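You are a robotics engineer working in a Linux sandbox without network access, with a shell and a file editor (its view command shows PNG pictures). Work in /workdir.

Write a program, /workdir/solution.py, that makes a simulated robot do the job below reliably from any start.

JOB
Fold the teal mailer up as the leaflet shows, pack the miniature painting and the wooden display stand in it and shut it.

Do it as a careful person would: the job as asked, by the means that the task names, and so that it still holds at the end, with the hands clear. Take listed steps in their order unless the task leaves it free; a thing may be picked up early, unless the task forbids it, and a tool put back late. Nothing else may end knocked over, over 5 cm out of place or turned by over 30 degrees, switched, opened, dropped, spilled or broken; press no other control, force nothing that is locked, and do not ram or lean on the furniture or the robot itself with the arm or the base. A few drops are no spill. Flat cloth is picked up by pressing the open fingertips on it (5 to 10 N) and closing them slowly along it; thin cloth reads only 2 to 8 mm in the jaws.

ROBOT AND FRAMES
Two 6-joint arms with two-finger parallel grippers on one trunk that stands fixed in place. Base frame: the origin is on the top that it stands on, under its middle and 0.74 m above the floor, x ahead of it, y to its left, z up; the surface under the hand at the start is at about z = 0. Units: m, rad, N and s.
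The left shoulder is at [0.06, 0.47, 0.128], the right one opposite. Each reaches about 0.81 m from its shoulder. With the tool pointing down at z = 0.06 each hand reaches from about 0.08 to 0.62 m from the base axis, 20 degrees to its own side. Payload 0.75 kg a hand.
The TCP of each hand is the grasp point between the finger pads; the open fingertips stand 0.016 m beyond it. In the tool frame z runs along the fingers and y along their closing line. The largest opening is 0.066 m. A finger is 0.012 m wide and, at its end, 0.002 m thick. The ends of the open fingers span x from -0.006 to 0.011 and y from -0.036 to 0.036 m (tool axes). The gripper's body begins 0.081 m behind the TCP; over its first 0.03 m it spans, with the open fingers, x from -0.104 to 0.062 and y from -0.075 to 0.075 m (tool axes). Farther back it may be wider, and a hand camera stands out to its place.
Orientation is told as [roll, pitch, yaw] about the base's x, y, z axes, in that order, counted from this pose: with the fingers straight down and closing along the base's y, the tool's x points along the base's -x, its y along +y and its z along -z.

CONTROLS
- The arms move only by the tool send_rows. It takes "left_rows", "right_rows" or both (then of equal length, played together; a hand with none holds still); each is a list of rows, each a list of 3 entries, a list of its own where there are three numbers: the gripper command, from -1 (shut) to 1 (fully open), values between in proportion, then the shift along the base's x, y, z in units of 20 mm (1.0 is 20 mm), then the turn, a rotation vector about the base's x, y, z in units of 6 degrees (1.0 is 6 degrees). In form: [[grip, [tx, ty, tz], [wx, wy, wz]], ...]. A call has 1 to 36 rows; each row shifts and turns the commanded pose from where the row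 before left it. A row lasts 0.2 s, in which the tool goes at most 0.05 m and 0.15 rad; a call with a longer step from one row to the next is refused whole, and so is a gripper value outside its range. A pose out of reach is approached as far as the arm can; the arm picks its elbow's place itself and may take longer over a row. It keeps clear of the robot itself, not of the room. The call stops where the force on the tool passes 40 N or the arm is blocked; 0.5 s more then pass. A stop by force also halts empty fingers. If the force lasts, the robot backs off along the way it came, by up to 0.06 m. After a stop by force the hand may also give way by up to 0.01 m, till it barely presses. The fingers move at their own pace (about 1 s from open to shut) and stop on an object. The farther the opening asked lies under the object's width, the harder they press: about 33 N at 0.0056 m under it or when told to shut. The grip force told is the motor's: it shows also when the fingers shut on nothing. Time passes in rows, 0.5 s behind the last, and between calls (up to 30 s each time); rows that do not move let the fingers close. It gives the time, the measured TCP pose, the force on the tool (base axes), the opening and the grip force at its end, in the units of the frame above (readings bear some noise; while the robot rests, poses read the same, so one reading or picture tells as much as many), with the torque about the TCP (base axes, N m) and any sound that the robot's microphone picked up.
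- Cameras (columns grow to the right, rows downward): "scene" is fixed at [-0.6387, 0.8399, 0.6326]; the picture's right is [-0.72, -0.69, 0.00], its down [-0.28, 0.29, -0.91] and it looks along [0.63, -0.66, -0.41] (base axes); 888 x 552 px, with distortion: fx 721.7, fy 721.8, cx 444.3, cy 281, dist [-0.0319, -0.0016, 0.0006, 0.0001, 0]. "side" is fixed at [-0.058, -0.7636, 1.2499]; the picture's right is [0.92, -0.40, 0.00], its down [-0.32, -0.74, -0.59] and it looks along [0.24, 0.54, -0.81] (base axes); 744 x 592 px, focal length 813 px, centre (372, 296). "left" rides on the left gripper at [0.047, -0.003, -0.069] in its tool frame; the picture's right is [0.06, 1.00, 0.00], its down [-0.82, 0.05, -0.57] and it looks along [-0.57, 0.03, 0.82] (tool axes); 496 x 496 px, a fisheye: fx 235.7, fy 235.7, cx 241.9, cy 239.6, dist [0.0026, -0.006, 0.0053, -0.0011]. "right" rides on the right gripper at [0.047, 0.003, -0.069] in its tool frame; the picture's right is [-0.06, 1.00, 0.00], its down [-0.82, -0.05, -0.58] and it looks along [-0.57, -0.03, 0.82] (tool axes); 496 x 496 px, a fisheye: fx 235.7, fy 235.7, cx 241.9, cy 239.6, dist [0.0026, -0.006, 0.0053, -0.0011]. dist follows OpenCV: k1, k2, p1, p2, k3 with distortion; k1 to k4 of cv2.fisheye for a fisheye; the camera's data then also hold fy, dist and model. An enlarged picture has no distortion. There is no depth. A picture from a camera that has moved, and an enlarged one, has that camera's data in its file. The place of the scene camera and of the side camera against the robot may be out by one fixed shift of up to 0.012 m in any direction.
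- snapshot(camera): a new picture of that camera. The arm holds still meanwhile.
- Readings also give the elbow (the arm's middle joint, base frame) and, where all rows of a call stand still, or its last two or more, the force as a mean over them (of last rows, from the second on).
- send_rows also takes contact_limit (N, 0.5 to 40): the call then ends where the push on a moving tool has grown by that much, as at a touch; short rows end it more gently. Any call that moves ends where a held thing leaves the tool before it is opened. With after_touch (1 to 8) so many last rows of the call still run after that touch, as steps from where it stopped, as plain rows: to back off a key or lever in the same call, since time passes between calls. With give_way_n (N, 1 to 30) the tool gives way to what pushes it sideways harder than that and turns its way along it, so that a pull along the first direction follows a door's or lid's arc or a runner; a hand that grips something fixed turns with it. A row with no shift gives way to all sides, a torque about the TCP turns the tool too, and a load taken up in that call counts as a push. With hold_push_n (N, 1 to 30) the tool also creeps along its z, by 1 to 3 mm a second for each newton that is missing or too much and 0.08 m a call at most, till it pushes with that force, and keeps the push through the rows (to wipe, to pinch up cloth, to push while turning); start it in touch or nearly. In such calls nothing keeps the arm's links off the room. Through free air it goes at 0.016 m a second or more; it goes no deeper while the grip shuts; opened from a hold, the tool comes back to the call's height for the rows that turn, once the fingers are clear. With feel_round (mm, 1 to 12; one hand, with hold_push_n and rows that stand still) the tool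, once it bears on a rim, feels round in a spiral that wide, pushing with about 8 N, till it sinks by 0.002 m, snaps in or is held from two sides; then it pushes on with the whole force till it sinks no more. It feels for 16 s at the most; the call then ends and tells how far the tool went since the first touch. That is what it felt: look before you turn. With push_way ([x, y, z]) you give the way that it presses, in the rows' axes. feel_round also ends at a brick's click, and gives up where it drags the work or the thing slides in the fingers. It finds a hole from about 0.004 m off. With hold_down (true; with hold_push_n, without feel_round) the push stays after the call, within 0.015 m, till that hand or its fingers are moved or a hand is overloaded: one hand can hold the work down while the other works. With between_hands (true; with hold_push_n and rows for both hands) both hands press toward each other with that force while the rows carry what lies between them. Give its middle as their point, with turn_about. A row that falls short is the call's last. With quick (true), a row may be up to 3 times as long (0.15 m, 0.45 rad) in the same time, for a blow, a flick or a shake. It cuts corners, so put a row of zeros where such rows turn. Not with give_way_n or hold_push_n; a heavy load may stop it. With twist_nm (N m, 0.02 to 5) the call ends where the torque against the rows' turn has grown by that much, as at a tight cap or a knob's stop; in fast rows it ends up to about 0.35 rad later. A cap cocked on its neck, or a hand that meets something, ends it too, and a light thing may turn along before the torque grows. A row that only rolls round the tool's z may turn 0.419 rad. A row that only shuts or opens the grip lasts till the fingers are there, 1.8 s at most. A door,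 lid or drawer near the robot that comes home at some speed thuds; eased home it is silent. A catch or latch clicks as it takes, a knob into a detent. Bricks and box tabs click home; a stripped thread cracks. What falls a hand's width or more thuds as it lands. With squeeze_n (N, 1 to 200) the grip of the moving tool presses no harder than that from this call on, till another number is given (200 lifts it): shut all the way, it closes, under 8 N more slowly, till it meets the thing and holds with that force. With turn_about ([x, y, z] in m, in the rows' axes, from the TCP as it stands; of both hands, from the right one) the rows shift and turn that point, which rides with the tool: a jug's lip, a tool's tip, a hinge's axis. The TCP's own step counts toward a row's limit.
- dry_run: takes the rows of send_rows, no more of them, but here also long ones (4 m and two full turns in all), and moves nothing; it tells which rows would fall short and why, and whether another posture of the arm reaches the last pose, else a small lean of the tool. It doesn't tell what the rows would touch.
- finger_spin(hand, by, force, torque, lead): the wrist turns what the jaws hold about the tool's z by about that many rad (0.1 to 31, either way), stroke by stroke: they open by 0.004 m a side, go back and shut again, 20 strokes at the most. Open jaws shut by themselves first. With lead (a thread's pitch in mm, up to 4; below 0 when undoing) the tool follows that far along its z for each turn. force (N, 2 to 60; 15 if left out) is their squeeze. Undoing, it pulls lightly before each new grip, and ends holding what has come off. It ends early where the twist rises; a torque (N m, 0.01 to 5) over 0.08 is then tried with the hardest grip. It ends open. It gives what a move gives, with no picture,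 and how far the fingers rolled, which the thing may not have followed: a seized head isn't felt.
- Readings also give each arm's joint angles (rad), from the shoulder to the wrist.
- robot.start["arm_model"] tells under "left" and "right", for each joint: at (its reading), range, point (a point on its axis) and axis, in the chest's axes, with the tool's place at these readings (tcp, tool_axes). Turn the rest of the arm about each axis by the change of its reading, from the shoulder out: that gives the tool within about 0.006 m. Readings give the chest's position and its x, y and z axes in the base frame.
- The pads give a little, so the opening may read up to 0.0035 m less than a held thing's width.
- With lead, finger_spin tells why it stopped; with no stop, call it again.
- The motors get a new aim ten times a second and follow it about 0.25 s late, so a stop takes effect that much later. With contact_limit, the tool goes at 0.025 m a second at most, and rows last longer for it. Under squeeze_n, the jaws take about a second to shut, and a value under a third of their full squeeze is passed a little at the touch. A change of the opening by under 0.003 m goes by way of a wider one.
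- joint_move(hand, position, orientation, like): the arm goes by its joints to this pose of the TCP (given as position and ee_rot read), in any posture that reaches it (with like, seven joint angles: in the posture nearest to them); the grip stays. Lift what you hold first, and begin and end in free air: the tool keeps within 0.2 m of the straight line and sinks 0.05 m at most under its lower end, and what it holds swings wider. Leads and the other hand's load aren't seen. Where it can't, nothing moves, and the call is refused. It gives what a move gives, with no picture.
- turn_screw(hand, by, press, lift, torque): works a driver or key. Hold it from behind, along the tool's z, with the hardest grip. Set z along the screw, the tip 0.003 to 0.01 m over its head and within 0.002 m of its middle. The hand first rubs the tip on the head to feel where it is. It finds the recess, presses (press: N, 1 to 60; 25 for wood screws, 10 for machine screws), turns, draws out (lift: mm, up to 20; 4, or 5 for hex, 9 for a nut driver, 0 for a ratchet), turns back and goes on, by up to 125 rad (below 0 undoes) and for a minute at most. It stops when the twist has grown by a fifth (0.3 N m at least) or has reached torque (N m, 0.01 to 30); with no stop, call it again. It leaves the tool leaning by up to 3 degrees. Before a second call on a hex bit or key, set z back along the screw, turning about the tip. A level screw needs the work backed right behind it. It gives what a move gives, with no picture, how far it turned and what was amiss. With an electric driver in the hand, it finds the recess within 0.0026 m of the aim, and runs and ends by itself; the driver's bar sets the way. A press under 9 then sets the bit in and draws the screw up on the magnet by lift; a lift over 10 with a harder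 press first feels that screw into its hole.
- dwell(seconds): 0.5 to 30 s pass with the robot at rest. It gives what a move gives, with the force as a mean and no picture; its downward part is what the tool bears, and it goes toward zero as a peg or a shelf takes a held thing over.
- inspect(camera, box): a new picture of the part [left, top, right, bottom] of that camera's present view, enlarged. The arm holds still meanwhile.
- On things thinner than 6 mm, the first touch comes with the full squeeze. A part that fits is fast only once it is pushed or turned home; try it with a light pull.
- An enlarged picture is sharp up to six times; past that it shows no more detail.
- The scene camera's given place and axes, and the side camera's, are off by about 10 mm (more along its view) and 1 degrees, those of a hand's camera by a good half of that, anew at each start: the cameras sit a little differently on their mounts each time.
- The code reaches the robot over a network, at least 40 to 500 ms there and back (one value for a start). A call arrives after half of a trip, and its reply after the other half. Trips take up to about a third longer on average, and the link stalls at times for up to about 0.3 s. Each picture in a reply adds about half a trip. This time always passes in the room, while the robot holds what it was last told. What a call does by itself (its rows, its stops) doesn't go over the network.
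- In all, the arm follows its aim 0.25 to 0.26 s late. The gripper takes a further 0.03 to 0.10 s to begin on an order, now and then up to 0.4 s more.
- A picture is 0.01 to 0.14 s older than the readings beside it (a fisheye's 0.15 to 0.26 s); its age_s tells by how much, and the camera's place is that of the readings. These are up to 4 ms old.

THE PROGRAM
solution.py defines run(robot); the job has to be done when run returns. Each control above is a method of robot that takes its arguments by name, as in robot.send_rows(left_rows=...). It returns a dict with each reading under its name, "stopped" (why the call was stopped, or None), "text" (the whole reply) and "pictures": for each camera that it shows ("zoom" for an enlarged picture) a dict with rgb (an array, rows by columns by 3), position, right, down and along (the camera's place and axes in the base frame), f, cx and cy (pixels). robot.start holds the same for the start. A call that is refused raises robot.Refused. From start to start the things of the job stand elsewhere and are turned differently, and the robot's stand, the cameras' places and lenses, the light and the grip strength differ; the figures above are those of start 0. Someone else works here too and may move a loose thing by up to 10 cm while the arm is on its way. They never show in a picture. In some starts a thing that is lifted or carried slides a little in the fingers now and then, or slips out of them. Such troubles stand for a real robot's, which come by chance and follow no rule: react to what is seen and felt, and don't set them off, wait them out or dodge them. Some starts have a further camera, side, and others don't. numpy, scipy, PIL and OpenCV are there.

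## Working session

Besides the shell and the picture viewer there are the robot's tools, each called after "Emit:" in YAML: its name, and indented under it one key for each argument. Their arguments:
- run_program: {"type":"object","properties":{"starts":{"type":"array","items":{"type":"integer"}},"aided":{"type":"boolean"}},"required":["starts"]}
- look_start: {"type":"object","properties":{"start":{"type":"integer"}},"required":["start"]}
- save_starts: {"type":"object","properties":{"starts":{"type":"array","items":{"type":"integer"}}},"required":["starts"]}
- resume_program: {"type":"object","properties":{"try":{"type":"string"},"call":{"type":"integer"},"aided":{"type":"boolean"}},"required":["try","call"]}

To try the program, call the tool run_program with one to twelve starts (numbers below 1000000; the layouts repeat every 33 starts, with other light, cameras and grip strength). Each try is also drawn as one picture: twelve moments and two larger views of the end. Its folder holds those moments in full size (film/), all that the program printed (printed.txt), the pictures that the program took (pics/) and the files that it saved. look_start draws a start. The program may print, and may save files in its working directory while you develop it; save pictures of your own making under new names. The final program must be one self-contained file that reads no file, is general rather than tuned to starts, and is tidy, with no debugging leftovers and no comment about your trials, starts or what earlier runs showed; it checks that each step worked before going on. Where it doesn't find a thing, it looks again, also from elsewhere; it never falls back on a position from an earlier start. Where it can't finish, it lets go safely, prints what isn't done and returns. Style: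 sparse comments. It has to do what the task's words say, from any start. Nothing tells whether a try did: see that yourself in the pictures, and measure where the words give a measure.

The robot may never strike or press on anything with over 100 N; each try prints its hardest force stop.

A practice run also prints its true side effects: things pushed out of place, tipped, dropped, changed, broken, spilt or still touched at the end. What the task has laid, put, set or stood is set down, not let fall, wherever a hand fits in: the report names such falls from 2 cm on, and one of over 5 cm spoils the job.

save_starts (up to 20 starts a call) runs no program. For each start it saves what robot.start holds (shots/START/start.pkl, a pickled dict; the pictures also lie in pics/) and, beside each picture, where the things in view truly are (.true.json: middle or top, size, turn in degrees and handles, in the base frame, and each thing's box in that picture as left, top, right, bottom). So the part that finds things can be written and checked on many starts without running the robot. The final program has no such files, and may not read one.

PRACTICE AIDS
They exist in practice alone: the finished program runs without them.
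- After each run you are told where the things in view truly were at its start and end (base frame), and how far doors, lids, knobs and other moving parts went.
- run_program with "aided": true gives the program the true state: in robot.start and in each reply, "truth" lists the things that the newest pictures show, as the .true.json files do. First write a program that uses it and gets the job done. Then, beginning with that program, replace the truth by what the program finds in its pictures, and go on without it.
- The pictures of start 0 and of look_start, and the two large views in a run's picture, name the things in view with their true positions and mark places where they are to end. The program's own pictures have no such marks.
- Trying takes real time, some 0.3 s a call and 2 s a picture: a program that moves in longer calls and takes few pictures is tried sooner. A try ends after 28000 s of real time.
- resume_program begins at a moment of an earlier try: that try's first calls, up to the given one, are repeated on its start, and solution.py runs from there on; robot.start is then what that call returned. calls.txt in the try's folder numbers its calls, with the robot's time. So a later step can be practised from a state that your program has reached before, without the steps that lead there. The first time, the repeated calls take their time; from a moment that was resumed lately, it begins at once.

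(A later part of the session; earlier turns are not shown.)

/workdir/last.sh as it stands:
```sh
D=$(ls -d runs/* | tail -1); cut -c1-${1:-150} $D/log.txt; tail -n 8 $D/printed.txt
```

Emit:
run_program:
  starts: [23]
  aided: true

```text
start 23: the program ran to its end; ended at 83 s after 34 calls; force stops 0; side effects: mailer front is still touched; mailer right front ear is still touched; picture: runs/015_start23/film.png
truly, at the start (base frame, m): teal mailer middle [0.217, 0.042, 0.002], turned -84.0 degrees; miniature painting middle [0.35, 0.441, 0.008], turned 47.0 degrees; teal mailer inside top [0.221, 0.042, 0.003], turned -84.0 degrees; wooden display stand middle [0.066, -0.298, 0.008], turned -8.0 degrees; teal mailer right back ear middle [0.326, -0.083, 0.002], turned to 0.0 degrees (shut 90.0, open 0.0); teal mailer right lid wing middle [0.423, -0.059, 0.002], turned to 0.0 degrees (shut 90.0, open 0.0); teal mailer right outer wall middle [0.23, -0.098, 0.002], turned to 0.0 degrees (shut 90.0, open 0.0); teal mailer right wall top middle [0.233, -0.132, 0.002], turned to 0.0 degrees (shut 90.0, open 0.0); teal mailer back wall middle [0.314, 0.051, 0.002], turned to -0.0 degrees (shut 90.0, open 0.0); teal mailer right inner wall middle [0.237, -0.166, 0.002], turned to 0.0 degrees (shut 90.0, open 0.0); orange colour block middle [0.338, -0.24, 0.008], turned -7.0 degrees; teal mailer lid middle [0.41, 0.06, 0.002], turned to -0.0 degrees (shut 90.0, open 0.0); teal mailer right front ear middle [0.133, -0.102, 0.002], turned to -0.0 degrees (shut 90.0, open 0.0); teal mailer left back ear middle [0.3, 0.185, 0.002], turned to 0.0 degrees (shut 90.0, open 0.0); teal mailer tuck flap middle [0.503, 0.069, 0.002], turned to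 -0.0 degrees (shut 90.0, open 0.0); teal mailer left outer wall middle [0.203, 0.181, 0.002], turned to 0.0 degrees (shut 90.0, open 0.0)
truly, at the end (base frame, m): teal mailer middle [0.217, 0.04, 0.002], turned -84.0 degrees; miniature painting middle [0.35, 0.441, 0.008], turned 47.0 degrees; teal mailer inside top [0.221, 0.04, 0.003], turned -84.0 degrees; wooden display stand middle [0.066, -0.298, 0.008], turned -8.0 degrees; teal mailer right front ear middle [0.13, -0.068, 0.031], turned to 101.7 degrees (shut 90.0, open 0.0); teal mailer left front ear middle [0.108, 0.165, 0.002], turned to 0.0 degrees (shut 90.0, open 0.0); teal mailer front wall middle [0.12, 0.031, 0.002], turned to 0.0 degrees (shut 90.0, open 0.0); teal mailer left outer wall middle [0.204, 0.179, 0.002], turned to 0.0 degrees (shut 90.0, open 0.0); teal mailer left wall top middle [0.2, 0.214, 0.002], turned to -0.0 degrees (shut 90.0, open 0.0); teal mailer right outer wall middle [0.231, -0.099, 0.002], turned to 0.0 degrees (shut 90.0, open 0.0); teal mailer right wall top middle [0.234, -0.134, 0.002], turned to -0.0 degrees (shut 90.0, open 0.0); teal mailer left inner wall middle [0.197, 0.248, 0.002], turned to -0.0 degrees (shut 90.0, open 0.0); teal mailer right inner wall middle [0.237, -0.168, 0.002], turned to -0.0 degrees (shut 90.0, open 0.0); teal mailer left back ear middle [0.3, 0.184, 0.002], turned to -0.0 degrees (shut 90.0, open 0.0); teal mailer back wall middle [0.315, 0.049, 0.002], turned to -0.1 degrees (shut 90.0, open 0.0); teal mailer right back ear middle [0.326, -0.085, 0.002], turned to -0.0 degrees (shut 90.0, open 0.0)
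truly, parts that move: teal mailer right back ear turns from 90 (shut) to 0 (open) degrees: 0 at the start, 0 to 0 on the way, -0 at the end; teal mailer right lid wing turns from 90 (shut) to 0 (open) degrees: 0 at the start, 0 to 0 on the way, -0 at the end; teal mailer right outer wall turns from 90 (shut) to 0 (open) degrees: 0 at the start, 0 to 0 on the way, 0 at the end; teal mailer right wall top turns from 90 (shut) to 0 (open) degrees: 0 at the start, 0 to 0 on the way, -0 at the end; teal mailer back wall turns from 90 (shut) to 0 (open) degrees: -0 at the start, -0.1 to -0 on the way, -0.1 at the end; teal mailer right inner wall turns from 90 (shut) to 0 (open) degrees: 0 at the start, 0 to 0 on the way, -0 at the end; teal mailer lid turns from 90 (shut) to 0 (open) degrees: -0 at the start, -0 to -0 on the way, -0 at the end; teal mailer right front ear turns from 90 (shut) to 0 (open) degrees: -0 at the start, -0 to 149 on the way, 101.7 at the end
```

```bash
cd /workdir; sh last.sh
```

```text
2  l e [-1.5  2.6 -2.6] F [0 0 1] w 0 M217,42,2,6,t0 
3  l e [-0.9 -0.6  5.8] F [-1  6 21] w 0 M217,41,2,6,t0 
4 [-180   12] r e [-2.  -0.8  1.7] F [1 1 2] w 66 M217,41,2,6,t0 
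6 [-180   -5] r e [-1.3 -0.4  3.4] F [-2 -5 18] w 66 M217,41,2,6,t0 
7 [-180.   -0.] r e [0.6 2.  1.2] F [1 1 1] w 66 M217,41,2,6,t0 
8 [-168.   -0.] r e [ 0.8 -7.2 -2. ] F [ -2 -10   3] w 66 M217,41,2,6,t0 
9 [-164.   22.] r e [ 0.8 -6.5 -1.7] F [-2 -6 -2] w 66 M217,41,2,6,t0 rfe=21.3
10 [-160.   32.] r e [ 1.4 -6.  -1.3] F [-2 -7  0] w 66 M217,41,2,6,t0 rfe=31.8
11 [-154.   41.] r e [ 1.6 -3.4  2.1] F [-2 -7  4] w 66 M217,41,2,6,t0 rfe=45.2
12 [-146.   48.] r e [ 1.6 -4.1  0. ] F [ -4 -11   8] w 66 M217,41,2,6,t0 rfe=53.4
13 [-185   30] r e [ 1.5 -0.5  1.1] F [0 1 2] w 66 M217,41,2,6,t0 rfe=22.7
14 [-160    6] r e [ 3.9 -1.2  0.6] F [-1 -3  1] w 66 M217,41,2,6,t0 rfe=22.7
15 [-124.   42.] r e [ 3.3 -1.9 -2.4] F [-2 -5  0] w 66 M217,41,2,6,t0 rfe=72.7
17 [-150.   14.] r e [ 4.  -0.9  1.7] F [1 2 2] w 66 M217,41,2,6,t0 rfe=34.9
M217,41,2,6,t0 rfe=34.9
19 [-109.   45.] r e [ 3.3 -2.3 -1.7] F [-1 -5  0] w 66 M217,41,2,6,t0 rfe=92.0
21 [-143.   27.] r e [3.8 0.3 3.3] F [ 1  3 -1] w 66 M217,41,2,6,t0 rfe=50.9
M217,41,2,6,t0 rfe=50.5
23 [-93.  43.] r e [ 3.7 -1.6 -2.4] F [-1 -3  0] w 66 M217,41,2,6,t0 rfe=111.9
25 [-131.   38.] r e [4.8 0.5 2.1] F [ 2  5 -1] w 66 M217,41,2,6,t0 rfe=68.5
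M217,40,2,6,t0 rfe=68.1
27 [-80.  36.] r e [ 3.6 -1.5 -1.9] F [-2 -5  0] w 66 M217,40,2,6,t0 rfe=130.8
29 [-117.   44.] r e [4.7 0.8 1.1] F [2 4 0] w 66 M217,40,2,6,t0 rfe=87.0
M217,40,2,6,t0 rfe=86.5
31 [-69.  24.] r e [ 4.  -2.3 -1.8] F [-1 -5  1] w 66 M217,40,2,6,t0 rfe=148.7
33 [-101.   45.] r e [ 3.5 -0.4  0.2] F [2 4 0] w 66 M217,40,2,6,t0 rfe=104.3
M217,40,2,6,t0 rfe=103.4
M217,40,2,6,t0 rfe=101.7
```

```bash
cd /workdir; ls; cat lib0.py; cat kin.py; cat lib1.py; cat e1.py; cat mk.sh last.sh
```

```text
e1.py
geo.py
id1.py
id2.py
kin.py
last.sh
lib0.py
lib1.py
mk.sh
mont.py
pics
rect.py
rect2.py
runs
shots
sil.py
solution.py
start0
summ.py
import numpy as np, pickle, cv2, time
from scipy.spatial.transform import Rotation as Rot
np.set_printoptions(precision=4,suppress=True,linewidth=200)
R0=np.diag([-1.,1,-1])
def rv(v): return Rot.from_rotvec(v).as_matrix()
def lg(R): return Rot.from_matrix(R).as_rotvec()
def Rx(d): return rv([np.radians(d),0,0])
def Ry(d): return rv([0,np.radians(d),0])
def Rz(d): return rv([0,0,np.radians(d)])
def unit(v): v=np.asarray(v,float); return v/np.linalg.norm(v)
def pose(r,h): return np.array(r[h+'_position'],float),Rot.from_euler('xyz',r[h+'_ee_rot']).as_matrix()@R0
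class Bot:
    def __init__(s,robot,cmd=None):
        s.robot=robot; s.r=dict(robot.start)
        s.cmd={h:pose(s.r,h) for h in ('left','right')}
        s.g={'left':1.,'right':1.}
    def take(s,r):
        for k,v in r.items():
            if k!='pictures': s.r[k]=v
        return r
    def rows(s,h,way,g,step,astep):
        p,R=s.cmd[h]; out=[]
        for q,Q in way:
            w=lg(Q@R.T); n=max(1,int(np.ceil(np.linalg.norm(q-p)/step)),int(np.ceil(np.linalg.norm(w)/astep)))
            out+= [((q-p)/n,w/n)]*n
            p,R=np.array(q,float),Q
        return out
    def go(s,left=None,right=None,gl=None,gr=None,step=0.03,astep=0.13,tag='',**k):
        W={'left':left,'right':right}
        if gl is not None: s.g['left']=gl
        if gr is not None: s.g['right']=gr
        rows={h:s.rows(h,w if isinstance(w,list) else [w],s.g[h],step,astep) for h,w in W.items() if w is not None}
        n=max(len(v) for v in rows.values())
        for h in rows: rows[h]+=[(np.zeros(3),np.zeros(3))]*(n-len(rows[h]))
        for i in range(0,n,36):
            a={h+'_rows':[[float(s.g[h]),list(map(float,d/0.02)),list(map(float,np.degrees(w)/6))] for d,w in v[i:i+36]] for h,v in rows.items()}
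            r=s.take(s.robot.send_rows(**a,**k))
            for h,v in rows.items():
                if r['stopped']: s.cmd[h]=pose(s.r,h)
                else:
                    p,R=s.cmd[h]
                    for d,w in v[i:i+36]: p=p+d; R=rv(w)@R
                    s.cmd[h]=(p,R)
            if r['stopped']: print('STOP',r['stopped']); break
        for h in rows:
            q,Q=pose(s.r,h)
            print(f"{s.robot._n} {tag} {h[0]} at",np.round(q*1000),'err',np.round((q-s.cmd[h][0])*1000,1),np.round(np.degrees(lg(Q@s.cmd[h][1].T)),1),'F',s.r[h+'_force'],'w',s.r[h+'_gripper_width'])
        return r
    def snap(s,c): return s.take(s.robot.snapshot(camera=c))['pictures'][c]
    def zoom(s,c,P,rad):
        cam=s.robot.start['pictures'][c]
        d=np.array(P)-cam['position']; z=d@cam['along']
        u=cam['cx']+cam['f']*(d@cam['right'])/z; v=cam['cy']+cam['f']*(d@cam['down'])/z; q=cam['f']*rad/z
        H,W=cam['rgb'].shape[:2]
        return s.take(s.robot.inspect(camera=c,box=[int(max(0,u-q)),int(max(0,v-q)),int(min(W,u+q)),int(min(H,v+q))]))['pictures']['zoom']
SH={'front wall':'F','back wall':'B','lid':'Lid','tuck flap':'T'}
for sd in ('left','right'):
    for a,b_ in {'front ear':'fe','back ear':'be','outer wall':'o','wall top':'t','inner wall':'i','lid wing':'w'}.items(): SH[sd+' '+a]=sd[0]+b_
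def truth(r):
    return {t['name']:t for t in r.get('truth',[])}
def show(b,cam='side',tag=''):
    if cam: b.snap(cam)
    T=truth(b.r); m=T.get('teal mailer')
    print('   ',tag,'t',b.r['time'],'M',m and (m['centre'],m['yaw'],m['tilt']),' '.join(f"{v}={T['teal mailer '+k]['now']:.0f}" for k,v in SH.items() if 'teal mailer '+k in T and abs(T['teal mailer '+k]['now'])>0.4))
class Frame:
    def __init__(s,r):
        m=truth(r)['teal mailer']; s.c=np.array([*m['centre'][:2],0]); s.R=Rz(m['yaw']+90)
    def P(s,u,v,z): return s.c+s.R@np.array([u,v,z])/1000
    def T(s,p,z=(0,0,-1),y=(0,1,0),yo=0):
        z=unit(z); y=unit(np.array(y,float)-z*(z@np.array(y,float))); R=s.R@np.array([np.cross(y,z),y,z]).T
        return s.P(*p)-R@[0.003,yo/1000,0.016],R
    def tip(s,r,h):
        p,R=pose(r,h); return np.round(s.R.T@(p+R@[0.003,0,0.016]-s.c)*1000,1)
def sn(d): return np.sin(np.radians(d))
def cs(d): return np.cos(np.radians(d))
import numpy as np
from lib0 import *
IDX=[0,1,3,4,5,6]
def skew(a): return np.array([[0,-a[2],a[1]],[a[2],0,-a[0]],[-a[1],a[0],0]])
class Kin:
    def __init__(s,start,h):
        m=start['arm_model'][h]; C=np.array(start['chest axes']).T; c=np.array(start['chest position'])
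        s.at=np.array(m['at'])[IDX]; s.range=np.array(m['range'])[IDX]
        s.pt=np.array(m['point'])[IDX]@C.T+c; s.ax=np.array([unit(a) for a in np.array(m['axis'])[IDX]@C.T])
        s.tcp=C@m['tcp']+c; s.R=Rot.from_matrix(C@np.array(m['tool_axes']).T).as_matrix()
        s.K=[skew(a) for a in s.ax]; s.K2=[k@k for k in s.K]
    def fk(s,q,full=False):
        R=np.eye(3); t=np.zeros(3); A=np.zeros((6,3)); P=np.zeros((6,3))
        for j in range(6):
            A[j]=R@s.ax[j]; P[j]=R@s.pt[j]+t
            d=q[j]-s.at[j]; R=R@(np.eye(3)+np.sin(d)*s.K[j]+(1-np.cos(d))*s.K2[j]); t=P[j]-R@s.pt[j]
        p=R@s.tcp+t
        J=np.vstack([np.cross(A,p-P).T,A.T])
        return (p,R@s.R,J,A,P) if full else (p,R@s.R,J)
    def ik(s,p,R,q,n=30):
        q=np.array(q,float)
        for i in range(n):
            a,A,J=s.fk(q); e=np.r_[p-a,lg(R@A.T)]
            if np.abs(e).max()<1e-6: break
            d=np.linalg.solve(J.T@J+1e-6*np.eye(6),J.T@e); q+=d*min(1,0.4/np.abs(d).max())
        return q
def joints(r,h): return np.array(r[h+'_joint angles'])[IDX]
import sys
DEAD=np.array([3.5,12,7,4,5.5,3])*1e-3
def ang(r):
    T=truth(r); m=T.get('teal mailer')
    return (f"M{round(m['centre'][0]*1000)},{round(m['centre'][1]*1000)},{round(m['centre'][2]*1000)},{m['yaw']+90:.0f},t{m['tilt']} " if m else '')+' '.join(f"{v}={T['teal mailer '+k]['now']:.1f}" for k,v in SH.items() if 'teal mailer '+k in T and abs(T['teal mailer '+k]['now'])>0.4)
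class Arm:
    def __init__(s,start,h):
        s.h=h; s.K=Kin(start,h); s.cmd=pose(start,h); s.des=s.cmd
        s.q=s.K.ik(*s.des,joints(start,h)); s.dir=np.zeros(6); s.bias=np.array([0,-8,8,0,0,0])*1e-3; s.g=1.
    def plan(s,way,step,astep):
        p,R=s.des; out=[]
        for q,Q in way:
            w=lg(Q@R.T); n=max(1,int(np.ceil(np.linalg.norm(q-p)/step-1e-6)),int(np.ceil(np.linalg.norm(w)/astep-1e-6)))
            tp,tq=p+R[:,2]*0.016,q+Q[:,2]*0.016
            for k in range(1,n+1):
                Rk=rv(w*k/n)@R; out.append((tp+(tq-tp)*k/n-Rk[:,2]*0.016,Rk))
            p,R=q,Q
        return out
    def rows(s,path):
        out=[]
        for p,R in path:
            q=s.K.ik(p,R,s.q)
            a,A,_=s.K.fk(q)
            if np.linalg.norm(a-p)>0.002 or (q<s.K.range[:,0]).any() or (q>s.K.range[:,1]).any(): print('IK!',s.h,p,q)
            s.dir=np.clip(s.dir+(q-s.q)/0.002,-1,1); s.q=q; s.des=(p,R)
            c,C,_=s.K.fk(q-s.bias+DEAD*s.dir)
            d=c-s.cmd[0]; w=lg(C@s.cmd[1].T)
            k=min(1,0.049/(np.linalg.norm(d)+1e-9),0.148/(np.linalg.norm(w)+1e-9)); d,w=d*k,w*k
            s.cmd=(s.cmd[0]+d,rv(w)@s.cmd[1])
            out.append([float(s.g),list(map(float,d/0.02)),list(map(float,np.degrees(w)/6))])
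        return out
class Bot2(Bot):
    def __init__(s,robot):
        s.robot=robot; s.r=dict(robot.start); s.A={h:Arm(robot.start,h) for h in ('left','right')}; s.F=None
    def go(s,left=None,right=None,gl=None,gr=None,step=0.03,astep=0.12,learn=False,tag='',**k):
        if gl is not None: s.A['left'].g=gl
        if gr is not None: s.A['right'].g=gr
        P={h:s.A[h].plan(w if isinstance(w,list) else [w],step,astep) for h,w in (('left',left),('right',right)) if w is not None}
        n=max(len(v) for v in P.values())
        for h in P: P[h]+=[P[h][-1]]*(n-len(P[h]))
        for i in range(0,n,36):
            r=s.take(s.robot.send_rows(**{h+'_rows':s.A[h].rows(v[i:i+36]) for h,v in P.items()},**k))
            if r['stopped']:
                print('STOP',r['stopped'])
                for h in P:
                    a=s.A[h]; a.cmd=a.des=pose(s.r,h); a.q=a.K.ik(*a.des,joints(s.r,h))
                break
        for h in P:
            a=s.A[h]; q,Q=pose(s.r,h)
            if learn and not r['stopped']: a.bias=a.bias+a.K.ik(q,Q,a.q)-a.q
            print(f"{s.robot._n} {tag} {h[0]} e",np.round(s.F.R.T@(q-a.des[0])*1000,1),'F',np.round(s.F.R.T@s.r[h+'_force']).astype(int),'w',round(s.r[h+'_gripper_width']*1000),ang(s.r))
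        return r
def run(robot):
    so=sys.stdout; sys.stdout=open('log.txt','w')
    try: main(robot)
    finally: sys.stdout.close(); sys.stdout=so
def main(robot):
    b=Bot2(robot); F=b.F=Frame(robot.start)
    u=-92
    b.go(left=[F.T((-80,70,120)),F.T((-80,70,20))],gl=-1,learn=True)
    b.go(left=F.T((-80,70,-4)),step=0.008)
    tilt,comp,step=6,3,0.004
    z=(0,sn(tilt),-cs(tilt))
    T=lambda p: F.T(p,z,yo=-33.5)
    def mv(*ps,step=0.002,**k): b.go(right=[T((u,*p)) for p in ps],step=step,tag=str(np.round(ps[-1])),**k)
    mv((-180,50),(-180,12),step=0.03,learn=True); b.snap('right')
    mv((-180,-5),step=0.003)
    p,R=pose(b.r,'right'); z0=(p+R@[0.003,-0.0335,0.016])[2]*1000
    mv((-180,z0+3),(-180,z0+1.5)); mv((-171+comp,z0+1.5))
    arc=lambda a:(-107-(64-comp)*cs(a),z0+1.5+0.5*comp+(64-comp)*sn(a))
    mv(arc(0),arc(5),arc(10),arc(15),arc(20),step=step); mv(arc(25),arc(30),step=step); mv(arc(35),arc(40),step=step); mv(arc(45),arc(50),step=step)
    mv((-170,55),(-185,30),step=0.01)
    z=(0,sn(30),-cs(30))
    mv((-185,6),(-160,6),step=0.01)
    arc=lambda a:(-107-45*cs(a)-2*sn(a),45*sn(a)-2*cs(a))
    a0=20
    for a in [70,90,110,130,150]:
        mv(*[arc(t) for t in np.arange(a0,a+1,10)],step=0.01); b.snap('right')
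        a0=max(20,a-50)
        mv(*[arc(t) for t in np.arange(a,a0-1,-10)],step=0.01)
        b.take(robot.dwell(seconds=3)); print(ang(b.r))
    b.take(robot.dwell(seconds=20)); print(ang(b.r))
(cat lib0.py; tail -n +3 kin.py; cat lib1.py; cat $1) > solution.py
D=$(ls -d runs/* | tail -1); cut -c1-${1:-150} $D/log.txt; tail -n 8 $D/printed.txt
```

View /workdir/start0/pics/000_scene.png

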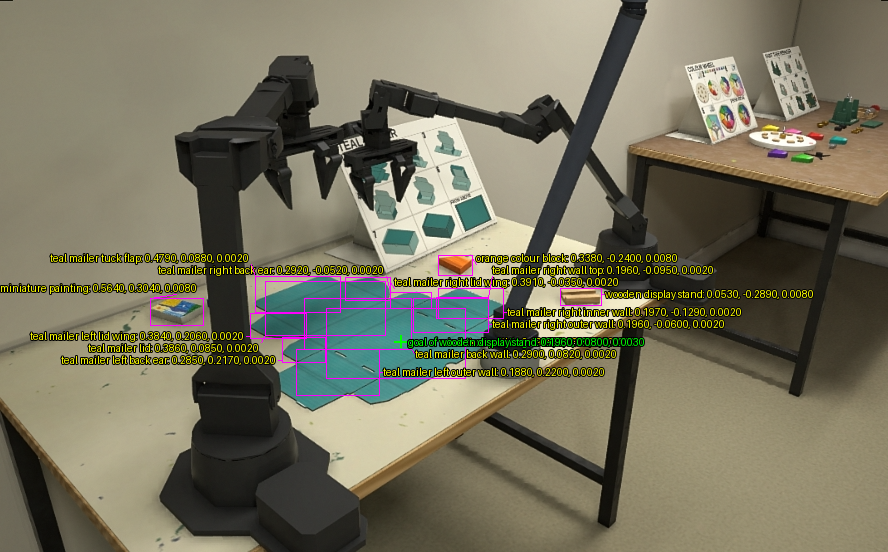

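```bash
cd /workdir; python3 -c "
import json,pickle,numpy as np
d=json.load(open('shots/23/pics/000_side.true.json')) if __import__('os').path.exists('shots/23/pics/000_side.true.json') else None
import glob
f=glob.glob('shots/23/**/*.true.json',recursive=True); print(f)
d=json.load(open(f[0]))
T=d if isinstance(d,list) else d.get('things',d)
for t in T:
    if t['name'] in ('teal mailer','teal mailer lid','teal mailer tuck flap','teal mailer left inner wall','miniature painting') or 'goal' in t['name']: print(t)
s=pickle.load(open('shots/23/start.pkl','rb'))
for h in ('left','right'):
    m=s['arm_model'][h]
    for k in m: print(h,k,np.round(m[k],3).tolist())
"; ls runs pics | head -40
```

```text
['shots/23/pics/000_side.true.json', 'shots/23/pics/000_scene.true.json', 'shots/23/pics/000_right.true.json', 'shots/23/pics/000_left.true.json']
{'name': 'teal mailer', 'centre': [0.217, 0.042, 0.002], 'size': [0.216, 0.133, 0.003], 'yaw': -84.0, 'tilt': 0, 'foot_top_z': [0.0, 0.003], 'box': [201, 239, 340, 337]}
{'name': 'miniature painting', 'centre': [0.35, 0.441, 0.008], 'size': [0.08, 0.055, 0.016], 'yaw': 47.0, 'tilt': 0, 'foot_top_z': [0.0, 0.016], 'box': [155, 137, 184, 171]}
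{'name': 'teal mailer lid', 'centre': [0.41, 0.06, 0.002], 'moves': 'turns', 'axis': [0.1, -1.0, 0.0], 'pivot': [0.346, 0.054, 0.002], 'now': -0.0, 'shut_open': [90.0, 0.0], 'box': [270, 181, 391, 260]}
{'name': 'teal mailer tuck flap', 'centre': [0.503, 0.069, 0.002], 'handles': [[0.522, 0.071, 0.002]], 'moves': 'turns', 'axis': [0.1, -1.0, 0.0], 'pivot': [0.475, 0.067, 0.002], 'now': -0.0, 'shut_open': [90.0, 0.0], 'box': [310, 168, 394, 216]}
left at [0.861, 0.021, 0.0, 1.316, -0.0, 1.819, 0.857]
left range [[-3.054, 3.054], [-1.815, 1.222], [0.0, 0.0], [0.035, 3.107], [-3.054, 3.054], [-1.833, 2.199], [-3.054, 3.054]]
left point [[0.06, 0.47, -0.048], [0.06, 0.47, 0.0], [0.06, 0.47, 0.0], [0.103, 0.42, 0.299], [0.23, 0.273, 0.345], [0.293, 0.199, 0.368], [0.292, 0.2, 0.264]]
left axis [[0.0, 0.0, -1.0], [0.758, 0.652, 0.0], [0.0, 0.0, 0.0], [0.758, 0.652, 0.0], [-0.634, 0.738, -0.232], [0.758, 0.652, 0.0], [0.009, -0.011, 1.0]]
pics:
m.png
m2.png
rect0.png
side0.png
side1.png
side2.png

runs:
003_start2
004_start2
005_start2
006_start2
007_start23
008_start23
009_start2
009_start23
009_start31
010_start23
011_start23
012_start23
013_start23
014_start23
015_start23Traceback (most recent call last):
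  File "<string>", line 13, in <module>
    for k in m: print(h,k,np.round(m[k],3).tolist())
                          ~~~~~~~~^^^^^^^^
    return _wrapfunc(a, 'round', decimals=decimals, out=out)
    return _wrapit(obj, method, *args, **kwds)
    result = getattr(arr, method)(*args, **kwds)
numpy._core._exceptions._UFuncOutputCastingError: Cannot cast ufunc 'multiply' output from dtype('float64') to dtype('bool') with casting rule 'same_kind'
```

```bash
cd /workdir; cat mont.py; python3 -c "
import pickle,numpy as np,cv2
s,L=pickle.load(open('runs/009_start23/cal.pkl','rb'))
print(len(L)); h,c,r,p=L[0]; print(h,c,list(r.keys()),{k:v for k,v in p.items() if k!='rgb'})
ims=[L[i][3]['rgb'] for i in (0,5,11,40,47,60)]
M=np.vstack([np.hstack(ims[:3]),np.hstack(ims[3:])]); cv2.imwrite('pics/m.png',M[...,::-1])
"
```

```text
import cv2,numpy as np,sys
def mont(files,out,cols=3,w=620):
    import os
    if os.path.exists(out): os.remove(out)
    ims=[]
    for f in files:
        im=cv2.imread(f) if isinstance(f,str) else f
        h=int(im.shape[0]*w/im.shape[1])
        im=cv2.resize(im,(w,h),interpolation=cv2.INTER_AREA)
        if isinstance(f,str): cv2.putText(im,f.split('/')[-1][:-4],(4,16),0,0.55,(0,0,255),2)
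        ims.append(im)
    H=max(i.shape[0] for i in ims)
    ims=[np.pad(i,((0,H-i.shape[0]),(0,0),(0,0))) for i in ims]
    while len(ims)%cols: ims.append(np.zeros_like(ims[0]))
    cv2.imwrite(out,np.vstack([np.hstack(ims[i:i+cols]) for i in range(0,len(ims),cols)]))
if __name__=='__main__':
    mont(sys.argv[4:],sys.argv[1],int(sys.argv[2]),int(sys.argv[3]))
72
left (array([0.23165503, 0.18612983, 0.06874075]), array([[-0.63158748, -0.77015629,  0.08919951],
       [-0.77497107,  0.6237491 , -0.1017689 ],
       [ 0.02273985, -0.133403  , -0.99080096]])) ['left_position', 'left_ee_rot', 'left_force', 'left_moment', 'left_gripper_width', 'left_grasp_force', 'left_joint angles', 'left_elbow', "left joints allow a turn about the tool's z of"] {'position': array([0.1957, 0.1595, 0.14  ]), 'right': array([-0.8083,  0.5748, -0.127 ]), 'down': array([0.421 , 0.7153, 0.5578]), 'along': array([ 0.4115,  0.3975, -0.8202]), 'f': 235.7, 'cx': 241.9, 'cy': 239.6, 'fy': 235.7, 'dist': array([ 0.0026, -0.006 ,  0.0053, -0.0011]), 'model': 'fisheye', 'age_s': 0.211}
```

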